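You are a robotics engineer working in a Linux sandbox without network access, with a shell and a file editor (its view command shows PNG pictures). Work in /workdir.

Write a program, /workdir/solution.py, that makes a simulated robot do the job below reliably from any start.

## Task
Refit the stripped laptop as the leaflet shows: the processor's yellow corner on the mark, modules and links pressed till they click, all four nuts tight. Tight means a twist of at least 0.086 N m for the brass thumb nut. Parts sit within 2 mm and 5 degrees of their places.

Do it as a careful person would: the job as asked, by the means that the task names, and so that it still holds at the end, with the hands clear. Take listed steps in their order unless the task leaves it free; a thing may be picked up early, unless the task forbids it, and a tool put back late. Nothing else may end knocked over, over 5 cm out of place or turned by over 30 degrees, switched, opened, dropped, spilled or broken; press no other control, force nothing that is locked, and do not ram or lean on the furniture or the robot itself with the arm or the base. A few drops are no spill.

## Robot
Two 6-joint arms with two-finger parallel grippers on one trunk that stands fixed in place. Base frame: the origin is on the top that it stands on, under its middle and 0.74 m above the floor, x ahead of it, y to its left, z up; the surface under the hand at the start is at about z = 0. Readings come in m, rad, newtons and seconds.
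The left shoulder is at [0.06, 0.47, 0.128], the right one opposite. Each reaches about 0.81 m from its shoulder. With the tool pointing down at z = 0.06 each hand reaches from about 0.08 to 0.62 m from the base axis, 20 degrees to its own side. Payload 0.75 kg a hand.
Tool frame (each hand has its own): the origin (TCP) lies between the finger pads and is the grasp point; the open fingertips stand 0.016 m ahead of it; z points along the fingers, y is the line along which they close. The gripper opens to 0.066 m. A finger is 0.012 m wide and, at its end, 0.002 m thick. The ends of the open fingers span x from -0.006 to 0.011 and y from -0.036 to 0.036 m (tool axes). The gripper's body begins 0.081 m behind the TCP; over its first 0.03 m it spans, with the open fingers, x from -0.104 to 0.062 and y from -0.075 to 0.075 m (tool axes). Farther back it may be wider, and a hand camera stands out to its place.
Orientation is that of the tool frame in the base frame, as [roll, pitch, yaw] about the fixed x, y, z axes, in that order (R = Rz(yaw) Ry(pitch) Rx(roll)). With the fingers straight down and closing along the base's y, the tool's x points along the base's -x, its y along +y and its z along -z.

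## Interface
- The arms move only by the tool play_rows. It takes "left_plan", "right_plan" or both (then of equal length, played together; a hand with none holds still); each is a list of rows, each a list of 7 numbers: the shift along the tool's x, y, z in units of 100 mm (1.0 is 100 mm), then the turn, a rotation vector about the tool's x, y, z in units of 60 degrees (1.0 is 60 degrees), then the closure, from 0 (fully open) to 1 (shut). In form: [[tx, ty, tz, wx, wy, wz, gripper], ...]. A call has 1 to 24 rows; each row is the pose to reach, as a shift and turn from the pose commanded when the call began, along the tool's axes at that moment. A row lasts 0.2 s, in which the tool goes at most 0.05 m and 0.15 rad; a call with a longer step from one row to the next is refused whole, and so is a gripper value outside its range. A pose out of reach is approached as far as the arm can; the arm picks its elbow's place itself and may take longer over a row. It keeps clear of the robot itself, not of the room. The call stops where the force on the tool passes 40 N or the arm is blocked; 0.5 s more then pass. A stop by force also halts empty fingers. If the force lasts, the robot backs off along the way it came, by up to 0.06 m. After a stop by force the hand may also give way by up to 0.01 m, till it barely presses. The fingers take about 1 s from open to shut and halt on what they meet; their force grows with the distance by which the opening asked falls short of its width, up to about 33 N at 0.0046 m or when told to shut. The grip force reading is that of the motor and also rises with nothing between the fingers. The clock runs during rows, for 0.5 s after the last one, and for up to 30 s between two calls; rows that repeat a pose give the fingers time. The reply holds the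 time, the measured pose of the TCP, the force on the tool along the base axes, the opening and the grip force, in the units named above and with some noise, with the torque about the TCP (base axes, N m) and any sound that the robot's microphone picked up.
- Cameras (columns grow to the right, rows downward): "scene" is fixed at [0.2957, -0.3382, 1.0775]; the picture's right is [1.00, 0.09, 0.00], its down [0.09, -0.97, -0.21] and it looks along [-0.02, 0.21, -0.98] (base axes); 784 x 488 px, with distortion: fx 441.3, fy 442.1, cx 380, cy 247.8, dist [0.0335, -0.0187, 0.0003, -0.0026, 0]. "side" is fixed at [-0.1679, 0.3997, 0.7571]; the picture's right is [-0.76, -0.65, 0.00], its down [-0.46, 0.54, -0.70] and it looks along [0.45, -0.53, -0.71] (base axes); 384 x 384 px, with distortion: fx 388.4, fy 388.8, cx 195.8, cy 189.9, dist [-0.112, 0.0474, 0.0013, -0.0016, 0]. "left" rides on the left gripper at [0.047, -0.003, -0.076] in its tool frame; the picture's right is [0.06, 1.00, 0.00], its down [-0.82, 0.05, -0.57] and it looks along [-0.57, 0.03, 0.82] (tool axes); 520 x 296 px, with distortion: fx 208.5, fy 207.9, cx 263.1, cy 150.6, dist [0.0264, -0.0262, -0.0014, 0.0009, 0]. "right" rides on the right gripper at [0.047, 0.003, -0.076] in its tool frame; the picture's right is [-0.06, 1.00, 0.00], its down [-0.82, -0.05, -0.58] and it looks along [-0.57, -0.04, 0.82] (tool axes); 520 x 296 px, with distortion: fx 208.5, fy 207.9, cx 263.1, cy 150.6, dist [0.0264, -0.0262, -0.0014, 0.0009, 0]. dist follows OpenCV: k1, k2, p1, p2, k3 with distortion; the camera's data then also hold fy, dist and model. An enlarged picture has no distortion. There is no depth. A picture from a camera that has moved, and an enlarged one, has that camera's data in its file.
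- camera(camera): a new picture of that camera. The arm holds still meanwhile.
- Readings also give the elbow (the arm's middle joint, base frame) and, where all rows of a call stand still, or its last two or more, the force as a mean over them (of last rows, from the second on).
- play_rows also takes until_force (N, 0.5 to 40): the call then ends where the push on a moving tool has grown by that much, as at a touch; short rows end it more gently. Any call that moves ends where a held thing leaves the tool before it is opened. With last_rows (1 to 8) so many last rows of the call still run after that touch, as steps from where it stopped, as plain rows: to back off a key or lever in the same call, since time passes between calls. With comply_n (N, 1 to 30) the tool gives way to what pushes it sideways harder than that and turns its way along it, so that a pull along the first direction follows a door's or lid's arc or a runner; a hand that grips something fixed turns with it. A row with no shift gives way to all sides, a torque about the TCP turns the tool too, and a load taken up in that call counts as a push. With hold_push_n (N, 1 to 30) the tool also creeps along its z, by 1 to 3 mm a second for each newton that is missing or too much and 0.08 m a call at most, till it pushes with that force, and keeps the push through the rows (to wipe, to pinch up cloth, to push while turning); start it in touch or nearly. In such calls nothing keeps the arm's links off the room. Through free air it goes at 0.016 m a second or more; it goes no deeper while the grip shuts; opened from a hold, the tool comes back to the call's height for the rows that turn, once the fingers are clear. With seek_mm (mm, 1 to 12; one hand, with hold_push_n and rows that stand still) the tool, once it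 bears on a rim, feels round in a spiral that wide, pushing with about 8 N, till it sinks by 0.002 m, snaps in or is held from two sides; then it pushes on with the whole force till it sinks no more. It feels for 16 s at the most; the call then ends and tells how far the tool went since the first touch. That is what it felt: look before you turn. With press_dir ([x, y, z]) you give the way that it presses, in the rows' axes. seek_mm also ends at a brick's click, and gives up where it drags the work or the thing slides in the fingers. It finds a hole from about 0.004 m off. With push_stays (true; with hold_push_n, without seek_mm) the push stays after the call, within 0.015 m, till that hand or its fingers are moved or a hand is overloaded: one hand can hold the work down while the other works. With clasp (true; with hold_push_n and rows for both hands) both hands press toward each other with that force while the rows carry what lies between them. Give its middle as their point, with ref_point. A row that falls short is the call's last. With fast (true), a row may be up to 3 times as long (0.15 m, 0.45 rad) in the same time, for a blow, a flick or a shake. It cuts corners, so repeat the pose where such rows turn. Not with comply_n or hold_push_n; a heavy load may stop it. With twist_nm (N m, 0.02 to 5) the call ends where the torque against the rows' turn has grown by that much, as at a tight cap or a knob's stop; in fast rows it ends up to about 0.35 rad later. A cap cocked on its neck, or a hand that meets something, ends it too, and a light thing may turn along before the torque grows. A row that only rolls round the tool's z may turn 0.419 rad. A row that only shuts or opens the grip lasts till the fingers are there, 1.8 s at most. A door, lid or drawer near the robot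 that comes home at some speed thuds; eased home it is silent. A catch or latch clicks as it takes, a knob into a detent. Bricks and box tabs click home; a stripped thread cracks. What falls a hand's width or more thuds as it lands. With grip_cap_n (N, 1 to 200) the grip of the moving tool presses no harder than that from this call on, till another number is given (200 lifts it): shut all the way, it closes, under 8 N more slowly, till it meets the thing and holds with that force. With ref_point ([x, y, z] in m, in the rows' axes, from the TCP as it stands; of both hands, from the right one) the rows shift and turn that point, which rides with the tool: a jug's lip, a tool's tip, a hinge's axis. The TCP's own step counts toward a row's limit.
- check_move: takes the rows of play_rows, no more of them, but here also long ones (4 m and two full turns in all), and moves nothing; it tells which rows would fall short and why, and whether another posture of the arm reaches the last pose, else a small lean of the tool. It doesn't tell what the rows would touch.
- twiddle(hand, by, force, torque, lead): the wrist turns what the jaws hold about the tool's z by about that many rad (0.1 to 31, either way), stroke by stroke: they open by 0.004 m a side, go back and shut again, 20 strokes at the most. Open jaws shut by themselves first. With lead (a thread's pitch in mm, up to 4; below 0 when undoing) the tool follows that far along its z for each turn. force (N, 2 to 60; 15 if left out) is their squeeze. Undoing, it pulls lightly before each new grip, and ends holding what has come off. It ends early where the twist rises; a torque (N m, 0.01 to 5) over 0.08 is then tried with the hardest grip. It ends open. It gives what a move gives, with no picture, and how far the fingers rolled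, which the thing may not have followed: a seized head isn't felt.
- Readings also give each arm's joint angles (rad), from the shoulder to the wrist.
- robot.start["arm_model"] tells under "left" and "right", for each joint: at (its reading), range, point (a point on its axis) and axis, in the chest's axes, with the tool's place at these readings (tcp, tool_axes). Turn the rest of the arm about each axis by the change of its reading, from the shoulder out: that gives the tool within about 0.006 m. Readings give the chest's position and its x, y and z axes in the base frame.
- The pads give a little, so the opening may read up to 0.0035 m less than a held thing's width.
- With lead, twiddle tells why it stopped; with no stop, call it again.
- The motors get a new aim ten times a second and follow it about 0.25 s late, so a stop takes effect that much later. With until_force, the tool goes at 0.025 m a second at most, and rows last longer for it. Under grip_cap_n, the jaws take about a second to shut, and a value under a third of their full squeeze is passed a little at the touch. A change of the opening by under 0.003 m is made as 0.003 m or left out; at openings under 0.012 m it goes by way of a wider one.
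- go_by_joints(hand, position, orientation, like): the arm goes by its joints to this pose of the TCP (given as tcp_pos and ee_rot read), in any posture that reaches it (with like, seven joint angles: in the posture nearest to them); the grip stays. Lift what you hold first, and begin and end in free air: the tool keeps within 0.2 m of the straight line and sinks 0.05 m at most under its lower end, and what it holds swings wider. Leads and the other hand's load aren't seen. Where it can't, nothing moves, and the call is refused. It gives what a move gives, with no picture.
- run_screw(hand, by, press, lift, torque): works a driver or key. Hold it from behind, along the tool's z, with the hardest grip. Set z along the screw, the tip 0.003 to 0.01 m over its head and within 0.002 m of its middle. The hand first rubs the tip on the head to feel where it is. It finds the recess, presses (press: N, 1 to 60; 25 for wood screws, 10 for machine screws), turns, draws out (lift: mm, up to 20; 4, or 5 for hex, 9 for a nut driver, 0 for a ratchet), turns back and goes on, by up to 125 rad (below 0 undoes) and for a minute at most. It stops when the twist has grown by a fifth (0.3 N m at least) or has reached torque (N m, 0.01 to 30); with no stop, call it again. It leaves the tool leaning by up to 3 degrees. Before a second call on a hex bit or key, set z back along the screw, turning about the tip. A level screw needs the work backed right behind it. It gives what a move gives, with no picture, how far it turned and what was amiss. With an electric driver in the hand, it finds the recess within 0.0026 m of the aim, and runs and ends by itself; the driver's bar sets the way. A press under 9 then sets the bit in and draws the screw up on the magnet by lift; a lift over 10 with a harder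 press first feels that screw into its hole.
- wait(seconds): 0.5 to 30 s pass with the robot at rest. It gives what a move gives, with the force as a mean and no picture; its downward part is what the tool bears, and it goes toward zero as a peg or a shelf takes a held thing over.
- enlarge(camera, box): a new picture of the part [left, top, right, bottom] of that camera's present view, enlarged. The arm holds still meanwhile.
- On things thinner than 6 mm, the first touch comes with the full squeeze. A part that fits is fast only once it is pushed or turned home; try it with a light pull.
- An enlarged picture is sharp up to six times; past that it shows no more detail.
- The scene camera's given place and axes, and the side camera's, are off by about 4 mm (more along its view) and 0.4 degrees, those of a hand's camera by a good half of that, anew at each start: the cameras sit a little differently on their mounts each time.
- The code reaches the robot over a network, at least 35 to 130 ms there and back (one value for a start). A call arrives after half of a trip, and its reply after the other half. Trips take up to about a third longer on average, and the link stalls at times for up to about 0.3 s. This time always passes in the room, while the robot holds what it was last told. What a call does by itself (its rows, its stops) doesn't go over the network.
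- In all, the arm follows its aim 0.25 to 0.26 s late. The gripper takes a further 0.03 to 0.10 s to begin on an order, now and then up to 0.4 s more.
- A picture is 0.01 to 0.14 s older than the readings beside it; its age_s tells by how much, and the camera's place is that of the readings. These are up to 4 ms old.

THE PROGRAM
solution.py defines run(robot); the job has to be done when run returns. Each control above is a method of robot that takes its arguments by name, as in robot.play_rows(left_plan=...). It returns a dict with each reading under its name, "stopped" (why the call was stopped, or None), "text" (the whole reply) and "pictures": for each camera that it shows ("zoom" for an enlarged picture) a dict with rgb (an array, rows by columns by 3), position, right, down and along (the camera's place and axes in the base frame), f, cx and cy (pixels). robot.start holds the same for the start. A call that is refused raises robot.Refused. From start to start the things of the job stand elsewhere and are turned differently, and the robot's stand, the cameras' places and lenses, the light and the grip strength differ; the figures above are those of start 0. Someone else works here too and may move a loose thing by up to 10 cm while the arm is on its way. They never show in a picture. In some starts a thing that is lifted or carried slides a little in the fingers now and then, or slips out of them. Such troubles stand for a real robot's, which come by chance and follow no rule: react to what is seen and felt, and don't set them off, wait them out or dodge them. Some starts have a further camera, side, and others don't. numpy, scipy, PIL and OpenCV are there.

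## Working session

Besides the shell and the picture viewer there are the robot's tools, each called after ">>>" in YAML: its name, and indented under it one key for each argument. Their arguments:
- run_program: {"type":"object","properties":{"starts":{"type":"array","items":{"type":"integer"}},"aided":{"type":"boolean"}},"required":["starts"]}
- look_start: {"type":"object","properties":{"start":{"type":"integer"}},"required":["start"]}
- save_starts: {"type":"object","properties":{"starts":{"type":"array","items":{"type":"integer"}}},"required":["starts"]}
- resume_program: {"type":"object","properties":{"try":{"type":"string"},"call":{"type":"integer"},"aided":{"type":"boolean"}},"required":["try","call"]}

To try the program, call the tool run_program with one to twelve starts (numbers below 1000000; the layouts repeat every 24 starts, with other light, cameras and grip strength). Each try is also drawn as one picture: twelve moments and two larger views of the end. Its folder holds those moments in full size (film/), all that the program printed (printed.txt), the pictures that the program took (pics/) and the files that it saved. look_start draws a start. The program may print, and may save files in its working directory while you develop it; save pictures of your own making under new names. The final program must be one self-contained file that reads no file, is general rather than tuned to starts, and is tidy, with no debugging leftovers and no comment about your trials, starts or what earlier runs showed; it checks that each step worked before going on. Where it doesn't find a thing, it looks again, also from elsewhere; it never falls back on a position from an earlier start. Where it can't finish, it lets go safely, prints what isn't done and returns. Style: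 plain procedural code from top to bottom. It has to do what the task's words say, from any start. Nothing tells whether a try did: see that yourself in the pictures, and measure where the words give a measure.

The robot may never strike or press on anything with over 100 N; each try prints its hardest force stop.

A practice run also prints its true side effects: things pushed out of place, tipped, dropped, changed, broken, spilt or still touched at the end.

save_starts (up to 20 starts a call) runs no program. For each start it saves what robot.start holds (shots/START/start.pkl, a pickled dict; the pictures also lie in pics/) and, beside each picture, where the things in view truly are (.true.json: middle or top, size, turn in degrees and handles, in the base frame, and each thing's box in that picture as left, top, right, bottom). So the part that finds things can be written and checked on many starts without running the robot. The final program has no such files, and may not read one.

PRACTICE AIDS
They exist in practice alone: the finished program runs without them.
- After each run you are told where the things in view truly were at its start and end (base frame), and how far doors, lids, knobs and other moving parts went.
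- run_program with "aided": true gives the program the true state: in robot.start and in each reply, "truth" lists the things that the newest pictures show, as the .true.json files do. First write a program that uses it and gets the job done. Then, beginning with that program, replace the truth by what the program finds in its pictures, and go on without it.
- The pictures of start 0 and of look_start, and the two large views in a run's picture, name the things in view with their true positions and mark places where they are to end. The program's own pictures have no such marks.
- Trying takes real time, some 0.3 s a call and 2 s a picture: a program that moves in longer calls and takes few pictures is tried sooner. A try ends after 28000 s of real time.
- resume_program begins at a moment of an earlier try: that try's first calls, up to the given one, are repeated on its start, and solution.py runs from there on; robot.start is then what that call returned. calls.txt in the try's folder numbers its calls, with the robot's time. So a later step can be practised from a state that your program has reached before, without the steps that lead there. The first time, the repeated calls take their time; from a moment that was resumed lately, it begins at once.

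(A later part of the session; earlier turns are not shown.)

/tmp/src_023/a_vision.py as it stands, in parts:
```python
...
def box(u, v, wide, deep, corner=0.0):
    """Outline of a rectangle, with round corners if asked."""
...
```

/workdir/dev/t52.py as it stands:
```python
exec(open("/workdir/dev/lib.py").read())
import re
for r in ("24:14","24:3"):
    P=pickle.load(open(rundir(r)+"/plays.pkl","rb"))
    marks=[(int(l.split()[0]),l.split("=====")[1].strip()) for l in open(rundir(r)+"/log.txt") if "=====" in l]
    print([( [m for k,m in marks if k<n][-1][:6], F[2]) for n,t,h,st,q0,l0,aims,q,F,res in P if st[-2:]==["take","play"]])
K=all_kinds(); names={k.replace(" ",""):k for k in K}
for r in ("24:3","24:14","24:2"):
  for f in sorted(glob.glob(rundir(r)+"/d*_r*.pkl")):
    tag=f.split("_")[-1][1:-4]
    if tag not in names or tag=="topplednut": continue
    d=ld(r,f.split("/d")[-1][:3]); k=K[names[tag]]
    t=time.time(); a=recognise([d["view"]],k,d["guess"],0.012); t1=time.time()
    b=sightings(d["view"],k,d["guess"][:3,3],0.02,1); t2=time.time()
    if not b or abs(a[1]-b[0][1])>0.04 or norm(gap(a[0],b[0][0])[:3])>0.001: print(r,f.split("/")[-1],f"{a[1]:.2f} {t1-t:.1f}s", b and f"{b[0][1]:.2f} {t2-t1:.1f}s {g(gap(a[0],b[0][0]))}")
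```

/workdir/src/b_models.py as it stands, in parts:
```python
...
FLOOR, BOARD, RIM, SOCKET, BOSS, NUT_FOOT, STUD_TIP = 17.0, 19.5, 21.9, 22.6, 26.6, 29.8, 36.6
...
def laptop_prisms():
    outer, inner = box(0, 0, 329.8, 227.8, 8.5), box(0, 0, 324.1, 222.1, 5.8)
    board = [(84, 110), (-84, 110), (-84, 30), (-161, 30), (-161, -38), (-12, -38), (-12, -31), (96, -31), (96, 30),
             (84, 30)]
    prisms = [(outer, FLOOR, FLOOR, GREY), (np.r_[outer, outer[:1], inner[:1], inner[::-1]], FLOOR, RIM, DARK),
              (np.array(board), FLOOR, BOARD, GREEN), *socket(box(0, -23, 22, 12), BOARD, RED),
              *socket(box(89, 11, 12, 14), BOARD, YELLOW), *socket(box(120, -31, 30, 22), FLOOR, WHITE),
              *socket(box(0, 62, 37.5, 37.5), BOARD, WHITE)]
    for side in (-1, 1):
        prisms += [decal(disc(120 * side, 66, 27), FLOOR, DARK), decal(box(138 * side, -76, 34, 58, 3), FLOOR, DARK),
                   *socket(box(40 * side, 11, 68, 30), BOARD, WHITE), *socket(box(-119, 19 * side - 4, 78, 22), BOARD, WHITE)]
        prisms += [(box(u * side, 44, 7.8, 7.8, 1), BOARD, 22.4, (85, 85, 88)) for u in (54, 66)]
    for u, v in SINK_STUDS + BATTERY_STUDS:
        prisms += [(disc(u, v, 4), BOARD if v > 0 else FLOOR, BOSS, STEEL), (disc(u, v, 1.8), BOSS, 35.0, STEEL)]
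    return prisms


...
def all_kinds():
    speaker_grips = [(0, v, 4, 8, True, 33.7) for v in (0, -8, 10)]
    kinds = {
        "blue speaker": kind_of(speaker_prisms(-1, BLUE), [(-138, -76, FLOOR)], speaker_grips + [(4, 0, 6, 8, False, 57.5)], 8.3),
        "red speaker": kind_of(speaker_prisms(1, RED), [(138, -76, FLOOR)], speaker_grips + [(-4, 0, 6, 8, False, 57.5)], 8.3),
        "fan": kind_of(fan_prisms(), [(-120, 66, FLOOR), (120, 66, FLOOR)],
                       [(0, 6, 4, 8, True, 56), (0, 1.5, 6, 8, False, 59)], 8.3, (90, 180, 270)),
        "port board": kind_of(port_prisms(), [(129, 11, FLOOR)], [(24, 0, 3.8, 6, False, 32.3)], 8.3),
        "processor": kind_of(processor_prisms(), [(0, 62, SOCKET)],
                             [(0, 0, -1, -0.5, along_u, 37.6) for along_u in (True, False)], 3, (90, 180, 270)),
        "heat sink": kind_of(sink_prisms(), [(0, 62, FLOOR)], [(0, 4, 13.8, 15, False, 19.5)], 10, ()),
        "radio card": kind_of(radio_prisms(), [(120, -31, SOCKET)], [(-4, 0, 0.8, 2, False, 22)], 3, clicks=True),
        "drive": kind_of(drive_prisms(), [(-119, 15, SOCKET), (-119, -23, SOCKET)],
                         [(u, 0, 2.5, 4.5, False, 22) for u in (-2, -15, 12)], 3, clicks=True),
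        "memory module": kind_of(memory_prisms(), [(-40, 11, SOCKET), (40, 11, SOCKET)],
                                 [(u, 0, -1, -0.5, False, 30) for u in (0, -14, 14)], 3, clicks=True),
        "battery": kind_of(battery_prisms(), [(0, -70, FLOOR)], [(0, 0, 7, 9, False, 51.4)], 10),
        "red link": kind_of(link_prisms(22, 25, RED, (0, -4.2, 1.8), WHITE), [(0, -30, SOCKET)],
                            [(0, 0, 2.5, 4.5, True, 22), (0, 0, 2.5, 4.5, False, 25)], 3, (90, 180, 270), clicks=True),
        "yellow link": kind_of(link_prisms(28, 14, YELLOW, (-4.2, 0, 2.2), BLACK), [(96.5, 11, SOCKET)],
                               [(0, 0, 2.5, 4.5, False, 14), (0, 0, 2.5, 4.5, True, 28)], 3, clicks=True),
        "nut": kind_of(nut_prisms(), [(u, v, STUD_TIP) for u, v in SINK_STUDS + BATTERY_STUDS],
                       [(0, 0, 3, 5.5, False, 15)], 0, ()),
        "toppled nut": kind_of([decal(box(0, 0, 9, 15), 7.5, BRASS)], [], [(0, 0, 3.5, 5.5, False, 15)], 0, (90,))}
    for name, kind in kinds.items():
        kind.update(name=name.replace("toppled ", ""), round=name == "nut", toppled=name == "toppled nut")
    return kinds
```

```bash
cd /workdir && cp -r src /tmp/src_024 && python - <<'EOF'
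import re
def sub(f,a,b,n=1):
    s=open(f).read(); assert s.count(a)>=1,(f,a); 
    assert n!=1 or s.count(a)==1,(f,a,s.count(a))
    open(f,"w").write(s.replace(a,b))
B="src/b_models.py"
sub(B,"box(89, 11, 12, 14)","box(89, 10, 12, 14)")
sub(B,"[(129, 11, FLOOR)]","[(129, 10, FLOOR)]")
sub(B,"[(0, -30, SOCKET)]","[(0, -29, SOCKET)]")
sub(B,"[(96.5, 11, SOCKET)]","[(96, 10, SOCKET)]")
sub(B,"[(0, 0, -1, -0.5, along_u, 37.6) for along_u in (True, False)]","[(0, 0, 2.3, 2.5, along_u, 29.9) for along_u in (True, False)]")
sub(B,"[(u, 0, -1, -0.5, False, 30) for u in (0, -14, 14)], 3, clicks=True)","[(u, -2.3, 2.3, 2.6, False, 24.8) for u in (0, -14, 14)], 3, pivot=(0, -2.2, 0), clicks=True)")
sub(B,"[(u, 0, 2.5, 4.5, False, 22) for u in (-2, -15, 12)], 3, clicks=True)","[(u, 0, 2.5, 4.5, False, 22) for u in (-2, -15, 12)], 3, pivot=(-3, 0, 0), clicks=True)")
sub(B,"[(-4, 0, 0.8, 2, False, 22)], 3, clicks=True)","[(-4, 0, 2.1, 2.4, False, 20.9)], 3,\n                              pivot=(-2.2, 0, 0), clicks=True)")
EOF
python dev/t52.py 2>&1 | tail -n +3;  grep -E "opening 0.0" runs/024_start14/log.txt | awk '{print $6}' | tr '\n' ' '; grep -v -E "opening|travel|learn" runs/024_start14/log.txt | awk '/===== radio/,/RESULT/' | cut -c1-150
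```

```text
24:3 d154_rdrive.pkl 0.49 0.5s 0.85 0.5s [-3.7  1.   3.3][  19.4   10.5 -177.3]
24:3 d216_rnut.pkl 0.63 0.1s 0.68 0.1s [ 0.9 -0.   1.2][ 0.2 -5.5 -1.9]
24:14 d179_rmemorymodule.pkl 0.82 0.3s 0.77 0.9s [ 0.1  0.  -0.1][ 0.4 -0.1  0. ]
32.8 32.8 54.8 54.8 31.5 31.2 36.3 19.1 13.0 13.6 13.0 13.0 13.0 13.0 13.0 13.0 13.9 13.2 13.0 13.0 13.0 13.0 13.0 13.0 13.0 20.9 0.0 21.3 0.0 21.1 0.0 28.8 0.0 28.8 0.0 51.5 13.0 13.0 13.0 13.0 13.0 13.0 13.0 13.0 13.0 13.0 13.0 13.0 13.0 13.0 20.9 0.0 12.8 0.0  880   1191  ===== radio card 0
 882   1191   plan radio card [-332.1 -33.3 5.8 h-0.2 t0.0] left lean 35 cost 1.4 final True open 38 hold [-11.8   0.   16.7] goal [120.0 -31.0 22.6 h
 884   1198     park right
 888   1203    recognise radiocard [-330.2 -35.9 14.4 h-0.0 t0.0] s0.65 d [ 1.9 -2.5  8.6][-0.1 -0.   0.1] d133_rradiocard
 888   1203   spot -> True
 890   1203   plan radio card [-330.2 -35.9 14.4 h-0.0 t0.0] left lean 35 cost 0.8 final True open 38 hold [-11.8   0.   15.5] goal [120.0 -31.0 22.6 
 892   1206    match radiocard [-330.1 -35.9 14.6 h-0.0 t0.3] s0.73 d [0.1 0.  0.2][-0.1  0.3 -0. ] d134_radiocard
 900   1213    steer True 7 off [-0.7  0.3 -0.2] rot [-0.2 -0.1  0. ] F [ 1.4 -0.5  2.3]
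 901   1214    lower 1 off [-0.5  0.2  0.6] rot [-0.2 -0.1  0. ] F [ 0.7 -0.2  2.3]
 903   1218   take -> True
 907   1222    match radiocard [121.9 -29.6 42.1 h0.2 t3.8] s0.74 d [-1.2 -0.2  0.2][ 3.4 -0.2  0.1] d136_radiocard
 926   1240    steer True 19 off [-0.7  1.4 -2.3] rot [-0.2 -0.4 -0.1] F [-3.6  6.6 -0.2]
 928   1242    lower 2 off [-0.2  0.1  1.8] rot [-0.1 -0.3  0.3] F [-2.1  8.8  6.5]
 928   1242   put -> True
 934   1247    match radiocard [119.8 -31.2 24.7 h2.5 t0.8] s0.70 d [-0.2 -0.2  2.1][-0.6  0.5  2.5] d138_radiocard
 934   1247    match radiocard [119.8 -31.2 24.7 h2.5 t0.8] s0.70 d [-0.1  0.   0.4][-0.6  0.3  2.8] d139_radiocard
 934   1247   inspect -> True
 937   1256    park left
 946   1266   steer True 6 off [ 0.3  0.4 -0.1] rot [0.1 0.1 0. ] F [0.7 0.2 0.5]
 949   1269   lower 3 off [ 0.5  0.4 -0.8] rot [-0.1 -0.   0.1] F [-2.2 -3.7 14. ]
 950   1270      REPLY play_rows None {'heard': 'snap'}
 950   1270   push 4 None off [ 0.6  0.2 -1.8] rot [-0.3 -0.2  0.2] F [-1.2 -0.6 18.6] ['snap']
 955   1274    match radiocard [119.8 -31.0 23.3 h2.2 t0.3] s0.76 d [-0.2 -0.   0.7][0.1 0.2 2.2] d142_radiocard
 955   1274    match radiocard [119.8 -31.0 23.3 h2.3 t0.3] s0.76 d [ 0.   0.2 -1.5][ 0.6 -0.3 -0.2] d143_radiocard
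 955   1274   inspect -> True
 955   1274  RESULT radio card 0 True [119.8 -31.0 23.3 h2.2 t0.3] truth [ 273. -161.   25.] z[0.023, 0.028] yaw -88.0 tilt 0
```

```bash
cd /workdir && wc -l src/*.py && cat src/a_vision.py
```

```text
  334 src/a_vision.py
  181 src/b_models.py
  208 src/c_arm.py
  161 src/d_seeing.py
  216 src/e_planning.py
  103 src/f_finding.py
  335 src/g_job.py
 1538 total
from contextlib import suppress

import cv2
import numpy as np
from scipy import fft
from scipy.spatial.transform import Rotation

MM = 0.001
DEG = np.pi / 180


# ------------------------------------------------------------------ poses

def pose(place=(0, 0, 0), turn=(0, 0, 0)):
    """A 4 x 4 pose from a place and a rotation vector or matrix."""
    out = np.eye(4)
    turn = np.asarray(turn, float)
    out[:3, :3] = turn if turn.ndim == 2 else cv2.Rodrigues(turn)[0]
    out[:3, 3] = place
    return out


def inverse(a):
    return pose(-a[:3, :3].T @ a[:3, 3], a[:3, :3].T)


def carry(a, points):
    return np.asarray(points, float) @ a[:3, :3].T + a[:3, 3]


def turn_of(a):
    return Rotation.from_matrix(a[:3, :3]).as_rotvec()


def gap(a, b):
    """Shift and turn that lead from pose a to pose b, in a's axes."""
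    between = inverse(a) @ b
    return np.r_[between[:3, 3], turn_of(between)]


def heading(a):
    return np.arctan2(a[1, 0] - a[0, 1], a[0, 0] + a[1, 1])


def tilt_of(a):
    return np.arccos(np.clip(a[2, 2], -1, 1))


def norm(v):
    return float(np.linalg.norm(v))


# ------------------------------------------------------------------ shapes

def box(u, v, wide, deep, corner=0.0):
    """Outline of a rectangle, with round corners if asked."""
    arc = np.linspace(0, np.pi / 2, 4) if corner else np.zeros(1)
    points = []
    for k, (a, b) in enumerate([(1, 1), (-1, 1), (-1, -1), (1, -1)]):
        middle = np.array([u + a * (wide / 2 - corner), v + b * (deep / 2 - corner)])
        points += [middle + corner * np.array([np.cos(t), np.sin(t)]) for t in arc + k * np.pi / 2]
    return np.array(points)


def disc(u, v, radius, deep=None, start=0, end=360):
    """Outline of a circle or ellipse, or a stretch of it."""
    t = np.radians(np.arange(start, min(end + 1, start + 360), 7.5))
    return np.c_[u + radius * np.cos(t), v + (deep or radius) * np.sin(t)]


def shape(prisms, spacing=1.0, ground=(135, 140, 150, 1)):
    """A model from (outline, foot, top, colour) prisms in mm, with points spaced along its edges.

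    A colour with a fourth number is that of a shiny face or an unknown ground, which may look like anything."""
    walls, samples, colours = [], [], []
    for k, (outline, foot, top, colour) in enumerate(sorted(prisms, key=lambda p: p[2])):
        ring = np.pad(np.r_[outline, outline[:1]], [(0, 0), (0, 3 - len(outline[0]))]).astype(float)
        run = np.r_[0, np.cumsum(np.linalg.norm(np.diff(ring, axis=0), axis=1))]
        count = max(6, round(run[-1] / spacing))
        along = (np.arange(count) + 0.5) * run[-1] / count
        side = np.searchsorted(run, along) - 1
        way = (ring[side + 1] - ring[side]) / (run[side + 1] - run[side])[:, None]
        spot = ring[side] + way * (along - run[side])[:, None]
        for level, face in [(top, 2 * k)] + [(foot, 2 * k + 1)] * int(top > foot):
            samples.append(np.c_[(spot + [0, 0, level]) * MM, way, np.full((count, 2), [face, (top - foot) * MM])])
        cuts = np.unique(np.r_[run[:-1], np.arange(0, run[-1] - 1, 20.0)])
        fine = np.array([np.interp(cuts, run, axis) for axis in ring.T]).T
        onward = np.roll(fine, -1, axis=0)
        walls.append(np.stack([fine + [0, 0, top], onward + [0, 0, top], onward + [0, 0, foot], fine + [0, 0, foot]], 1))
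        colours += [colour, [0.55 * c for c in colour]]
    colours.append(ground)
    samples, ends, walls = np.vstack(samples), np.cumsum([len(wall) for wall in walls]), np.vstack(walls) * MM
    return {"walls": walls, "runs": list(zip(np.r_[0, ends[:-1]], ends)), "low": walls.min(axis=(0, 1)),
            "high": walls.max(axis=(0, 1)), "points": samples[:, :3], "ways": samples[:, 3:6],
            "faces": samples[:, 6].astype(int), "drops": samples[:, 7:], "colours": np.array([c[:3] for c in colours], float),
            "shiny": np.array([len(c) > 3 for c in colours])}


# ------------------------------------------------------------------ pictures

def as_view(picture):
    """A picture without distortion, with its camera's pose."""
    axes = np.array([picture["right"], picture["down"], picture["along"]], float).T
    return {"rgb": np.asarray(picture["rgb"], np.float32), "f": float(picture["f"]),
            "centre": np.array([picture["cx"], picture["cy"]], float) - 0.5,
            "pose": pose(picture["position"], Rotation.from_matrix(axes).as_matrix())}


def shrunk(view, times):
    if times <= 1:
        return view
    rgb = view["rgb"][:view["rgb"].shape[0] // times * times, :view["rgb"].shape[1] // times * times]
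    rgb = cv2.resize(rgb, None, fx=1 / times, fy=1 / times, interpolation=cv2.INTER_AREA)
    return dict(view, rgb=rgb, f=view["f"] / times, centre=(view["centre"] + 0.5) / times - 0.5)


def pixels(view, seen):
    """Pixels of points given in the camera's frame."""
    return seen[..., :2] / np.maximum(seen[..., 2:], 0.004) * view["f"] + view["centre"]


def project(view, points):
    return pixels(view, carry(inverse(view["pose"]), points))


def sample(image, where, outside=0):
    where = np.asarray(where, np.float32)
    return cv2.remap(image, where[..., 0], where[..., 1], cv2.INTER_LINEAR, borderValue=outside)


def fill(canvas, outlines, value):
    cv2.fillPoly(canvas, (outlines * 16 + 0.5).astype(np.int32), value, shift=4)


def paint(view, model, place, canvas=None, value=None):
    """Which face of the model each pixel shows (-1: none); with value, its silhouette in that value."""
    if canvas is None:
        canvas = np.full(view["rgb"].shape[:2], -1, np.int16)
    seen = carry(inverse(view["pose"]) @ place, model["walls"])
    walls = np.clip(pixels(view, seen), -8000, 8000)
    along, drop = walls[:, 1] - walls[:, 0], walls[:, 3] - walls[:, 0]
    facing = along[:, 0] * drop[:, 1] > along[:, 1] * drop[:, 0]
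    shown = (seen[:, 0, 2] > 0.004) & (walls.max(axis=1) > -200).all(axis=1)
    for k, (first, last) in enumerate(model["runs"]):
        if shown[first:last].any():
            if facing[first:last].any():
                fill(canvas, walls[first:last][facing[first:last]], 2 * k + 1 if value is None else value)
            fill(canvas, walls[None, first:last, 0], 2 * k if value is None else value)
    return canvas


def hidden_pixels(view, covers):
    """Where the fingers, or the given (model, pose) pairs, are in the way."""
    hidden = np.zeros(view["rgb"].shape[:2], np.int16)
    for other, other_place in covers:
        paint(view, other, other_place, hidden, 1)
    for points in view.get("blind", ()):
        fill(hidden, cv2.convexHull(pixels(view, points).astype(np.float32))[None, :, 0], 1)
    return cv2.dilate(hidden, np.ones((7, 7), np.uint8)) > 0


def visible_edges(view, model, place, covers):
    """The model's edge points that the view should show, with the faces on both sides of each."""
    faces = paint(view, model, place)
    faces[hidden_pixels(view, covers)] = -2
    seen_from = inverse(view["pose"]) @ place
    seen = carry(seen_from, model["points"])
    spot = pixels(view, seen)
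    way = pixels(view, seen + 1e-4 * model["ways"] @ seen_from[:3, :3].T) - spot
    out = np.c_[-way[:, 1], way[:, 0]] / (np.linalg.norm(way, axis=1, keepdims=True) + 1e-12)
    keep = np.flatnonzero((seen[:, 2] > 0.02) & (spot > 4).all(axis=1)
                          & (spot < np.array(faces.shape[::-1]) - 5).all(axis=1))

    def face_at(offset):
        at = np.round(spot[keep] + offset * out[keep]).astype(int)
        return faces[at[:, 1], at[:, 0]]

    own = model["faces"][keep]
    top = own - own % 2
    wall = np.einsum("mi,mi->m", pixels(view, seen - model["drops"] * seen_from[:3, 2]) - spot, out)[keep]
    inner, outer, beyond = face_at(-1.7), face_at(1.7), face_at(3.0)
    good = np.where(own == top, (wall < 0.3) | (wall > 3), wall >= 0.3) & ((inner == own) | (inner == top))
    good &= (outer != own) & (outer != top) & (outer != -2) & (beyond != -2)
    return keep[good], spot[keep[good]], out[keep[good]], inner[good], outer[good]


def edge_matches(view, model, place, covers, reach):
    """For each visible edge point: where across the edge the picture has steps, and how well each suits."""
    index, spot, out, inner, outer = visible_edges(view, model, place, covers)
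    colours = np.log(model["colours"] + 12)
    step = colours[inner] - colours[outer]
    size = np.linalg.norm(step, axis=1)
    known = ~model["shiny"][inner] & ~model["shiny"][outer]
    use = np.flatnonzero(~known | (size > 0.3))
    use = use[np.linspace(0, len(use) - 1, min(len(use), 900)).astype(int)]
    if len(use) < 6:
        return None
    index, spot, out, inner, outer, step, size, known = [a[use] for a in (index, spot, out, inner, outer, step, size, known)]
    offsets = np.arange(-reach - 2, reach + 2.1, 0.5)
    line = spot[:, None] + offsets[None, :, None] * out[:, None]
    aside = np.c_[-out[:, 1], out[:, 0]][:, None]
    profile = sum(sample(view["rgb"], line + k * aside) for k in (-1, 0, 1)) / 3
    inside = ((line >= 0) & (line <= np.array(view["rgb"].shape[1::-1]) - 1)).all(axis=2)
    slope = np.linalg.norm(profile[:, 1:-3] + profile[:, :-4] - profile[:, 3:-1] - profile[:, 4:], axis=2)
    before, here, after = slope[:, 1:-3], slope[:, 2:-2], slope[:, 3:-1]
    peak = (here > before) & (here >= after) & inside[:, :-8] & inside[:, 8:]
    shift = offsets[4:-4] + 0.25 * (after - before) / np.maximum(2 * here - before - after, 1e-6) * peak
    found = np.log(profile[:, :-8] + 12) - np.log(profile[:, 8:] + 12)
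    strength = np.linalg.norm(found, axis=2)
    agree = np.einsum("mlc,mc->ml", found, step / (size[:, None] + 1e-9)) / (strength + 1e-9)
    wanted = np.where(known, np.clip(0.45 * size, 0.15, 1.0), 0.35)[:, None]
    suits = np.clip(strength / wanted - 0.25, 0, 1) * np.where(known[:, None], np.clip(agree, 0, 1) ** 3, 0.8) * peak
    weight = np.where(inner % 2 == 1, 0.3, np.where(outer == inner + 1, 0.5, 1.0))
    return {"view": view, "index": index, "points": model["points"][index], "spot": spot, "out": out,
            "shift": shift, "suits": suits, "weight": weight}


def edge_terms(match, place, spread):
    """Residuals in pixels, their weights and their derivatives by a shift and turn in the model's axes."""
    view = match["view"]
    seen_from = inverse(view["pose"]) @ place
    seen = carry(seen_from, match["points"])
    moved = np.einsum("mi,mi->m", pixels(view, seen) - match["spot"], match["out"])
    off = match["shift"] - moved[:, None]
    score = match["suits"] / (1 + (off / spread) ** 2) ** 2
    best = (np.arange(len(off)), score.argmax(axis=1))
    pull = np.c_[match["out"], -np.einsum("mi,mi->m", match["out"], seen[:, :2]) / seen[:, 2]] * view["f"] / seen[:, 2:]
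    pull = pull @ seen_from[:3, :3]
    return off[best], score[best] * match["weight"], np.c_[pull, np.cross(match["points"], pull)]


def fit(views, model, guess, doubt, search, covers=(), prior=None):
    """Fit the model's edges to the views.

    doubt: how far the pose may be from prior (else from guess), as shifts and turns in the model's axes,
    or as their covariance.
    search: how far (m) an edge may lie from where the guess puts it.
    Returns the pose, the share of the edges that were found, and the pose's information matrix."""
    place, prior = guess, guess if prior is None else prior
    stiffness = np.linalg.inv(doubt if np.ndim(doubt) == 2 else np.diag(np.square(doubt)))
    share, knowledge = 0.0, np.zeros((6, 6))
    for reach_m in [search / 2.2 ** k for k in range(4) if search / 2.2 ** k > 0.5 * MM] + [0.0, 0.0]:
        matches = []
        for view in views:
            distance = max(0.08, min(view["pose"][2, 3] / 0.8, norm(view["pose"][:3, 3] - place[:3, 3])))
            reach = max(2.5, reach_m * view["f"] / distance)
            times = int(np.ceil(reach / 9))
            match = edge_matches(shrunk(view, times), model, place, covers, np.ceil(reach / times))
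            if match:
                matches.append((match, reach / times))
        if not matches:
            return guess, 0.0, np.zeros((6, 6))
        for narrowing in (1.0, 0.7, 0.5, 0.35, 0.25, 0.25):
            knowledge, drive, hits, total = np.zeros((6, 6)), np.zeros(6), 0.0, 0.0
            for match, reach in matches:
                spread = max(0.8, reach * narrowing)
                off, weight, slope = edge_terms(match, place, spread)
                hits += (np.minimum(2 * weight, match["weight"])).sum()
                total += match["weight"].sum()
                weight = weight / spread ** 2 * min(1.0, 300 / len(off))
                knowledge += slope.T @ (slope * weight[:, None])
                drive += slope.T @ (off * weight)
            change = np.linalg.solve(knowledge + stiffness, drive + stiffness @ gap(place, prior))
            place = place @ pose(change[:3], change[3:])
            share = hits / (total + 10)
    return place, share, knowledge


def plan_view(view, middle, reach, grain):
    """The view as seen on the level plane through middle, up to reach (x, y) from it, at grain metres a pixel."""
    half = np.ceil(np.asarray(reach) / grain).astype(int)
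    eye = view["pose"][:3, 3]
    plan = {"pose": pose(eye, np.diag([1.0, -1.0, -1.0])), "f": (eye[2] - middle[2]) / grain,
            "centre": half + (eye[:2] - middle[:2]) * [1, -1] / grain}
    columns, rows = np.meshgrid(np.arange(-half[0], half[0] + 1), np.arange(-half[1], half[1] + 1))
    plan["ground"] = middle + np.stack([columns, -rows, 0 * rows], axis=-1) * grain
    source = shrunk(view, int(grain * view["f"] / norm(eye - middle)))
    where = project(source, plan["ground"])
    plan["rgb"] = sample(source["rgb"], where)
    plan["shown"] = ((where > 0) & (where < np.array(source["rgb"].shape[1::-1]) - 1)).all(axis=2)
    return plan


def tints(rgb):
    """Two hue channels and a weak brightness channel."""
    red, green, blue = np.moveaxis(np.log(np.asarray(rgb, np.float32) + 15), -1, 0)
    return np.stack([red - green, blue - green, (red + green + blue) * 0.17], axis=-1)


def ridges(rgb):
    """The direction of edges as a doubled angle, with a strength that saturates."""
    logs = np.log(rgb + 15)
    across, down = cv2.Sobel(logs, -1, 1, 0, scale=1 / 4), cv2.Sobel(logs, -1, 0, 1, scale=1 / 4)
    doubled = np.stack([(across ** 2 - down ** 2).sum(axis=2), 2 * (across * down).sum(axis=2)], axis=-1)
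    return doubled / (np.linalg.norm(doubled, axis=2, keepdims=True) + 0.12)


def likely_places(view, model, rest, reach, turns, count, fineness):
    """Poses near rest, turned about the vertical, at which the view looks like the model; the likeliest first."""
    size = model["high"] - model["low"]
    grain = max(norm(size[:2]) / fineness, 0.7 * MM)
    corners = carry(pose(turn=rest[:3, :3]), [model["low"], model["high"]])
    middle = rest[:3, 3] + [0, 0, corners[:, 2].max()]
    half = int(0.5 * (norm(size) + 2 * norm((model["high"] + model["low"])[:2] / 2)) / grain) + 2
    plan = plan_view(view, middle, np.asarray(reach) * np.ones(2) + half * grain, grain)
    if not plan["shown"].any():
        return []
    shown = cv2.erode(plan["shown"].astype(np.uint8), np.ones((3, 3), np.uint8))[..., None]
    tint, padded = tints(plan["rgb"]), [fft.next_fast_len(length, True) for length in shown.shape[:2]]
    spectrum = fft.rfft2(np.dstack([ridges(plan["rgb"]) * shown, tint, (tint ** 2).sum(axis=2)]), padded, (0, 1))
    offset = plan["centre"] - np.array(shown.shape[1::-1]) // 2 + half
    stamp = {"pose": plan["pose"], "f": plan["f"] * 2, "centre": offset * 2 + 0.5, "rgb": np.zeros((4 * half + 2,) * 2)}
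    palette = model["colours"].astype(np.float32)
    best, best_turn = -9.0, 0.0
    for turn in turns:
        faces = paint(stamp, model, pose(rest[:3, 3], Rotation.from_rotvec([0, 0, turn]).as_matrix() @ rest[:3, :3]))
        rgb = cv2.resize(palette[faces], None, fx=0.5, fy=0.5, interpolation=cv2.INTER_AREA)
        body = cv2.resize((faces >= 0).astype(np.float32), None, fx=0.5, fy=0.5, interpolation=cv2.INTER_AREA) ** 4
        body = (body / body.sum())[..., None]
        outline, wanted = ridges(rgb), tints(rgb)
        template = np.dstack([outline / np.linalg.norm(outline, axis=2).sum(), -2 * wanted * body, body])
        product = np.add.reduceat(spectrum * fft.rfft2(template, padded, (0, 1)).conj(), [0, 2], axis=2)
        sums = fft.irfft2(product, padded, (0, 1))[:len(shown) - 2 * half, :shown.shape[1] - 2 * half]
        score = sums[..., 0] - 0.8 * np.sqrt(np.maximum(sums[..., 1] + (wanted ** 2 * body).sum(), 0) + 0.03)
        best, best_turn = np.maximum(score, best), np.where(score > best, turn, best_turn)
    best[shown[half:-half, half:-half, 0] == 0] = -9.0
    places = []
    while len(places) < count and best.max() > -0.3:
        row, column = np.unravel_index(best.argmax(), best.shape)
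        turn = Rotation.from_rotvec([0, 0, best_turn[row, column]]).as_matrix()
        at = np.r_[plan["ground"][row + half, column + half, :2], rest[2, 3]]
        places.append((pose(at, turn @ rest[:3, :3]), float(best.max())))
        cv2.circle(best, (int(column), int(row)), max(2, int(0.7 * size[:2].min() / grain)), -9.0, -1)
    return places
```

```bash
cd /workdir && cat src/b_models.py
```

```text
# ------------------------------------------------------------------ what the things look like
# Lengths are in mm. u runs to the right and v away from the reader of the leaflet; a part's foot is at height 0.

GREY, DARK, BLACK, WHITE = (115, 116, 124), (58, 60, 64), (30, 30, 33), (200, 198, 195)
GREEN, RED, BLUE, YELLOW, COPPER = (38, 86, 62), (180, 52, 50), (45, 90, 160), (200, 165, 40), (145, 78, 38)
STEEL, BRASS = (140, 140, 150, 1), (180, 140, 50, 1)
FLOOR, BOARD, RIM, SOCKET, BOSS, NUT_FOOT, STUD_TIP = 17.0, 19.5, 21.9, 22.6, 26.6, 29.8, 36.6
SINK_STUDS, BATTERY_STUDS = [(33, 46), (-33, 46)], [(101, -70), (-101, -70)]


def decal(outline, height, colour, layer=1):
    return outline, height + 0.02 * layer, height + 0.02 * layer, colour


def ear(u, v, radius, hole, foot, top, colour):
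    return [(disc(u, v, radius), foot, top, colour), decal(disc(u, v, hole), top, STEEL)]


def socket(outline, foot, colour):
    return [(outline, foot, SOCKET, BLACK), decal(outline, SOCKET, colour)]


def mat_prisms():
    return [(box(0, 46, 860, 330, 8), 0, 8, WHITE)]


def laptop_prisms():
    outer, inner = box(0, 0, 329.8, 227.8, 8.5), box(0, 0, 324.1, 222.1, 5.8)
    board = [(84, 110), (-84, 110), (-84, 30), (-161, 30), (-161, -38), (-12, -38), (-12, -31), (96, -31), (96, 30),
             (84, 30)]
    prisms = [(outer, FLOOR, FLOOR, GREY), (np.r_[outer, outer[:1], inner[:1], inner[::-1]], FLOOR, RIM, DARK),
              (np.array(board), FLOOR, BOARD, GREEN), *socket(box(0, -23, 22, 12), BOARD, RED),
              *socket(box(89, 10, 12, 14), BOARD, YELLOW), *socket(box(120, -31, 30, 22), FLOOR, WHITE),
              *socket(box(0, 62, 37.5, 37.5), BOARD, WHITE)]
    for side in (-1, 1):
        prisms += [decal(disc(120 * side, 66, 27), FLOOR, DARK), decal(box(138 * side, -76, 34, 58, 3), FLOOR, DARK),
                   *socket(box(40 * side, 11, 68, 30), BOARD, WHITE), *socket(box(-119, 19 * side - 4, 78, 22), BOARD, WHITE)]
        prisms += [(box(u * side, 44, 7.8, 7.8, 1), BOARD, 22.4, (85, 85, 88)) for u in (54, 66)]
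    for u, v in SINK_STUDS + BATTERY_STUDS:
        prisms += [(disc(u, v, 4), BOARD if v > 0 else FLOOR, BOSS, STEEL), (disc(u, v, 1.8), BOSS, 35.0, STEEL)]
    return prisms


def laptop_shape(prisms):
    """The laptop's model, without the inner edge of its rim: that is lost in a shadow whose border looks like it."""
    model = shape(prisms, 1.5, (150, 155, 160))
    u, v, height = np.abs(model["points"].T) / MM
    keep = ~np.isclose(height, RIM) | (u > 162.5) | (v > 111.5)
    return dict(model, **{key: model[key][keep] for key in ("points", "ways", "faces", "drops")})


def speaker_prisms(side, mark):
    return [(box(0, 0, 33.7, 57.5, 2.6), 0, 12, DARK), decal(box(0, 26.5, 26, 2.8), 12, mark),
            decal(disc(0, -11.2, 14.6), 12, (85, 87, 82)), decal(disc(0, -11.2, 11.5), 12, (35, 35, 38, 1), 2),
            decal(disc(0, 16, 12.5, 8.8), 12, (35, 35, 38, 1)),
            *ear(8 * side, 33, 4.6, 2, 0, 3.1, mark), *ear(-21 * side, -24, 4.6, 2, 0, 3.1, mark)]


def fan_prisms():
    return [(np.r_[[(28, 31), (-28, 31)], disc(0, 0, 28, start=180)], 0, 12, STEEL), decal(disc(0, 0, 20), 12, BLACK),
            *ear(27, -22, 5, 2, 0, 3.1, (42, 42, 45)), *ear(-27, -22, 5, 2, 0, 3.1, (42, 42, 45))]


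def port_prisms():
    return [(box(0, 0, 58, 34, 1.5), 0, 2.6, (85, 48, 135)), (box(-24, 0, 9, 14), 2.6, 5.4, YELLOW),
            (box(19, 9, 19.8, 14.3), 2.6, 9.8, STEEL), (box(19, -9, 19.8, 14.3), 2.6, 9.8, STEEL),
            *ear(13, 21, 4.8, 2, 0, 2.62, BRASS), *ear(-19, -21, 4.8, 2, 0, 2.62, BRASS)]


def processor_prisms():
    corner = np.array([(0, 0), (7.4, 0), (0, 7.4)])
    return [(box(0, 0, 37.6, 37.6), 0, 1.3, GREEN), (box(0, 0, 29.9, 29.9, 2.5), 1.3, 4.3, STEEL),
            decal(corner - 18.4, 1.3, YELLOW), decal(corner - 14.05, 4.3, YELLOW)]


def sink_prisms():
    u = np.r_[22, np.linspace(32, 98, 13), 146]
    t = np.clip((u - 32) / 66, 0, 1)
    middle, slope = np.c_[u, 4 + 38 * t * t * (3 - 2 * t)], 38 * 6 * t * (1 - t) / 66
    aside = 4.5 * np.c_[-slope, np.ones(len(u))] / np.hypot(slope, 1)[:, None]
    pipe = np.r_[middle - aside, (middle + aside)[::-1]]
    prisms = [(box(0, 0, 44, 44, 2.8), 9.9, 12.3, COPPER), (box(0, 4, 43.6, 19.5, 2), 12.3, 18.6, (40, 41, 44)),
              (pipe, 12.3, 15.8, COPPER), ((pipe * [-1, 1])[::-1], 12.3, 15.8, COPPER)]
    for side in (-1, 1):
        prisms += [(box(119.5 * side, 42.5, 47.5, 9.6), 0, 12.2, BLACK), (box(25 * side, -16, 6, 8), 9.9, 12.35, STEEL),
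                   *ear(33 * side, -16, 6.5, 2.4, 9.9, 12.4, STEEL)]
    return prisms


def radio_prisms():
    return [(box(0, 0, 30, 22), 0, 1.2, GREEN), decal(box(13, 0, 3.4, 18.7), 1.2, BRASS),
            (box(-2.2, 0, 23.9, 20.9, 1.2), 1.2, 4.9, WHITE), decal(box(-2.2, -3.9, 7.9, 7.9), 4.9, (100, 100, 100))]


def drive_prisms():
    return [(box(0, 0, 78, 22), 0, 1.2, (38, 38, 40)), decal(box(37, 0, 3.3, 18.8), 1.2, BRASS),
            (box(-3, 0, 69.3, 22), 1.2, 8, (160, 92, 35)), decal(box(-3, 0, 44.1, 7.1), 8, WHITE)]


def memory_prisms():
    return [(box(0, 0, 68, 30), 0, 1.2, BLUE), decal(box(0, 13, 63, 3.4), 1.2, (130, 120, 110, 1)),
            (box(0, -2.3, 65.5, 24.8, 0.5), 1.2, 5.1, BLUE), decal(box(0, -2, 46, 11.1), 5.1, WHITE)]


def battery_prisms():
    prisms = [(box(0, 0, 183.2, 51.4, 1.8), 0, 13, (52, 52, 55)), decal(box(0, 0, 150.5, 40.3), 13, (175, 175, 172)),
              (box(0, 32, 22, 10), 1.6, 5.5, RED)]
    for side in (-1, 1):
        prisms += [(box(94.5 * side, 0, 7, 9.8), 10.1, 12.9, (52, 52, 55)),
                   *ear(101 * side, 0, 6.5, 2.4, 10.1, 12.95, (52, 52, 55))]
    return prisms


def link_prisms(wide, deep, colour, letter, ink):
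    """A link, with the letter O of its print, which tells its ends apart."""
    u, v, radius = letter
    return [(box(0, 0, wide, deep, 1.4), 0, 8, colour), decal(disc(u, v, radius), 8, ink),
            decal(disc(u, v, radius - 0.82), 8, colour, 2)]


def nut_prisms():
    return [(disc(0, 0, 7.5), 0, 9, BRASS), decal(disc(0, 0, 2.3), 9, (50, 45, 35))]


def fingertips(opening):
    """The outline of the fingers as the hand camera sees it, before a brighter ground, in the tool's frame."""
    right = np.array([(15.0, 20.4, -24), (7.1, 2.5, 16), (7.5, 0, 16), (-2.7, 0, 16), (-17.3, 4.1, -24), (-10, 30, -24)])
    right = right + [0, opening / MM / 2, 0]
    return shape([(box(0, 0, 2000, 2000) @ np.eye(2, 3) + [0, 0, 100], -0.01, -0.01, GREY), (right, 0, 0, BLACK),
                  (right[::-1] * [1, -1, 1], 0, 0, BLACK)], 0.4)


# Points in the tool's frame: what a finger hides from the hand camera, its tip, and the gripper's body.
FINGER_BULK = [MM * np.array([(-2.9, -0.2, 16.2), (7.8, -0.2, 16.2), (7.6, 2.7, 16.2), (-17.5, 3.7, -24), (15.5, 21, -24)]),
               MM * np.array([(-17.5, 3.7, -24), (10, 10, -6), (7, 48, -8), (-2, 68, -14), (-36, 110, -62), (-33, 2, -60)])]
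FINGERTIP = MM * np.array([(x + spread * up, y + 0.45 * up * (y > 0), 16 - up) for up in (0, 6, 14)
                           for x, spread in ((-2.7, -0.36), (2.5, 0), (7.5, 0.2)) for y in (0, 2.2)])
GRIPPER_BODY = MM * np.array([(-104, 30, -95), (-104, -30, -95), (-104, 30, -135), (-104, -30, -135), (20, 75, -81),
                              (20, -75, -81), (-20, 75, -81), (-20, -75, -81), (64, 20, -76), (64, -20, -76),
                              (64, 0, -110), (0, 0, 16)])


def kind_of(prisms, seats, grips, entry, alike=(180,), pivot=(0, 0, 0), clicks=False):
    """seats: (u, v, height) in the laptop. entry: how far above its seat the part meets its pins or guides.
    grips: (u, v, lowest and highest height of the fingertips, whether they close along u, width).
    alike: the turns about pivot after which it looks much the same."""
    return {"prisms": prisms, "model": shape(prisms, 0.6), "sole": shape([(prisms[0][0], 0, 0, GREY)], 50),
            "seats": seats, "grips": grips, "entry": entry * MM,
            "alike": np.radians(alike), "pivot": np.multiply(pivot, MM), "clicks": clicks}


def all_kinds():
    speaker_grips = [(0, v, 4, 8, True, 33.7) for v in (0, -8, 10)]
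    kinds = {
        "blue speaker": kind_of(speaker_prisms(-1, BLUE), [(-138, -76, FLOOR)], speaker_grips + [(4, 0, 6, 8, False, 57.5)], 8.3),
        "red speaker": kind_of(speaker_prisms(1, RED), [(138, -76, FLOOR)], speaker_grips + [(-4, 0, 6, 8, False, 57.5)], 8.3),
        "fan": kind_of(fan_prisms(), [(-120, 66, FLOOR), (120, 66, FLOOR)],
                       [(0, 6, 4, 8, True, 56), (0, 1.5, 6, 8, False, 59)], 8.3, (90, 180, 270)),
        "port board": kind_of(port_prisms(), [(129, 10, FLOOR)], [(24, 0, 3.8, 6, False, 32.3)], 8.3),
        "processor": kind_of(processor_prisms(), [(0, 62, SOCKET)],
                             [(0, 0, 2.3, 2.5, along_u, 29.9) for along_u in (True, False)], 3, (90, 180, 270)),
        "heat sink": kind_of(sink_prisms(), [(0, 62, FLOOR)], [(0, 4, 13.8, 15, False, 19.5)], 10, ()),
        "radio card": kind_of(radio_prisms(), [(120, -31, SOCKET)], [(-4, 0, 2.1, 2.4, False, 20.9)], 3,
                              pivot=(-2.2, 0, 0), clicks=True),
        "drive": kind_of(drive_prisms(), [(-119, 15, SOCKET), (-119, -23, SOCKET)],
                         [(u, 0, 2.5, 4.5, False, 22) for u in (-2, -15, 12)], 3, pivot=(-3, 0, 0), clicks=True),
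        "memory module": kind_of(memory_prisms(), [(-40, 11, SOCKET), (40, 11, SOCKET)],
                                 [(u, -2.3, 2.3, 2.6, False, 24.8) for u in (0, -14, 14)], 3, pivot=(0, -2.2, 0), clicks=True),
        "battery": kind_of(battery_prisms(), [(0, -70, FLOOR)], [(0, 0, 7, 9, False, 51.4)], 10),
        "red link": kind_of(link_prisms(22, 25, RED, (0, -4.2, 1.8), WHITE), [(0, -29, SOCKET)],
                            [(0, 0, 2.5, 4.5, True, 22), (0, 0, 2.5, 4.5, False, 25)], 3, (90, 180, 270), clicks=True),
        "yellow link": kind_of(link_prisms(28, 14, YELLOW, (-4.2, 0, 2.2), BLACK), [(96, 10, SOCKET)],
                               [(0, 0, 2.5, 4.5, False, 14), (0, 0, 2.5, 4.5, True, 28)], 3, clicks=True),
        "nut": kind_of(nut_prisms(), [(u, v, STUD_TIP) for u, v in SINK_STUDS + BATTERY_STUDS],
                       [(0, 0, 3, 5.5, False, 15)], 0, ()),
        "toppled nut": kind_of([decal(box(0, 0, 9, 15), 7.5, BRASS)], [], [(0, 0, 3.5, 5.5, False, 15)], 0, (90,))}
    for name, kind in kinds.items():
        kind.update(name=name.replace("toppled ", ""), round=name == "nut", toppled=name == "toppled nut")
    return kinds
```

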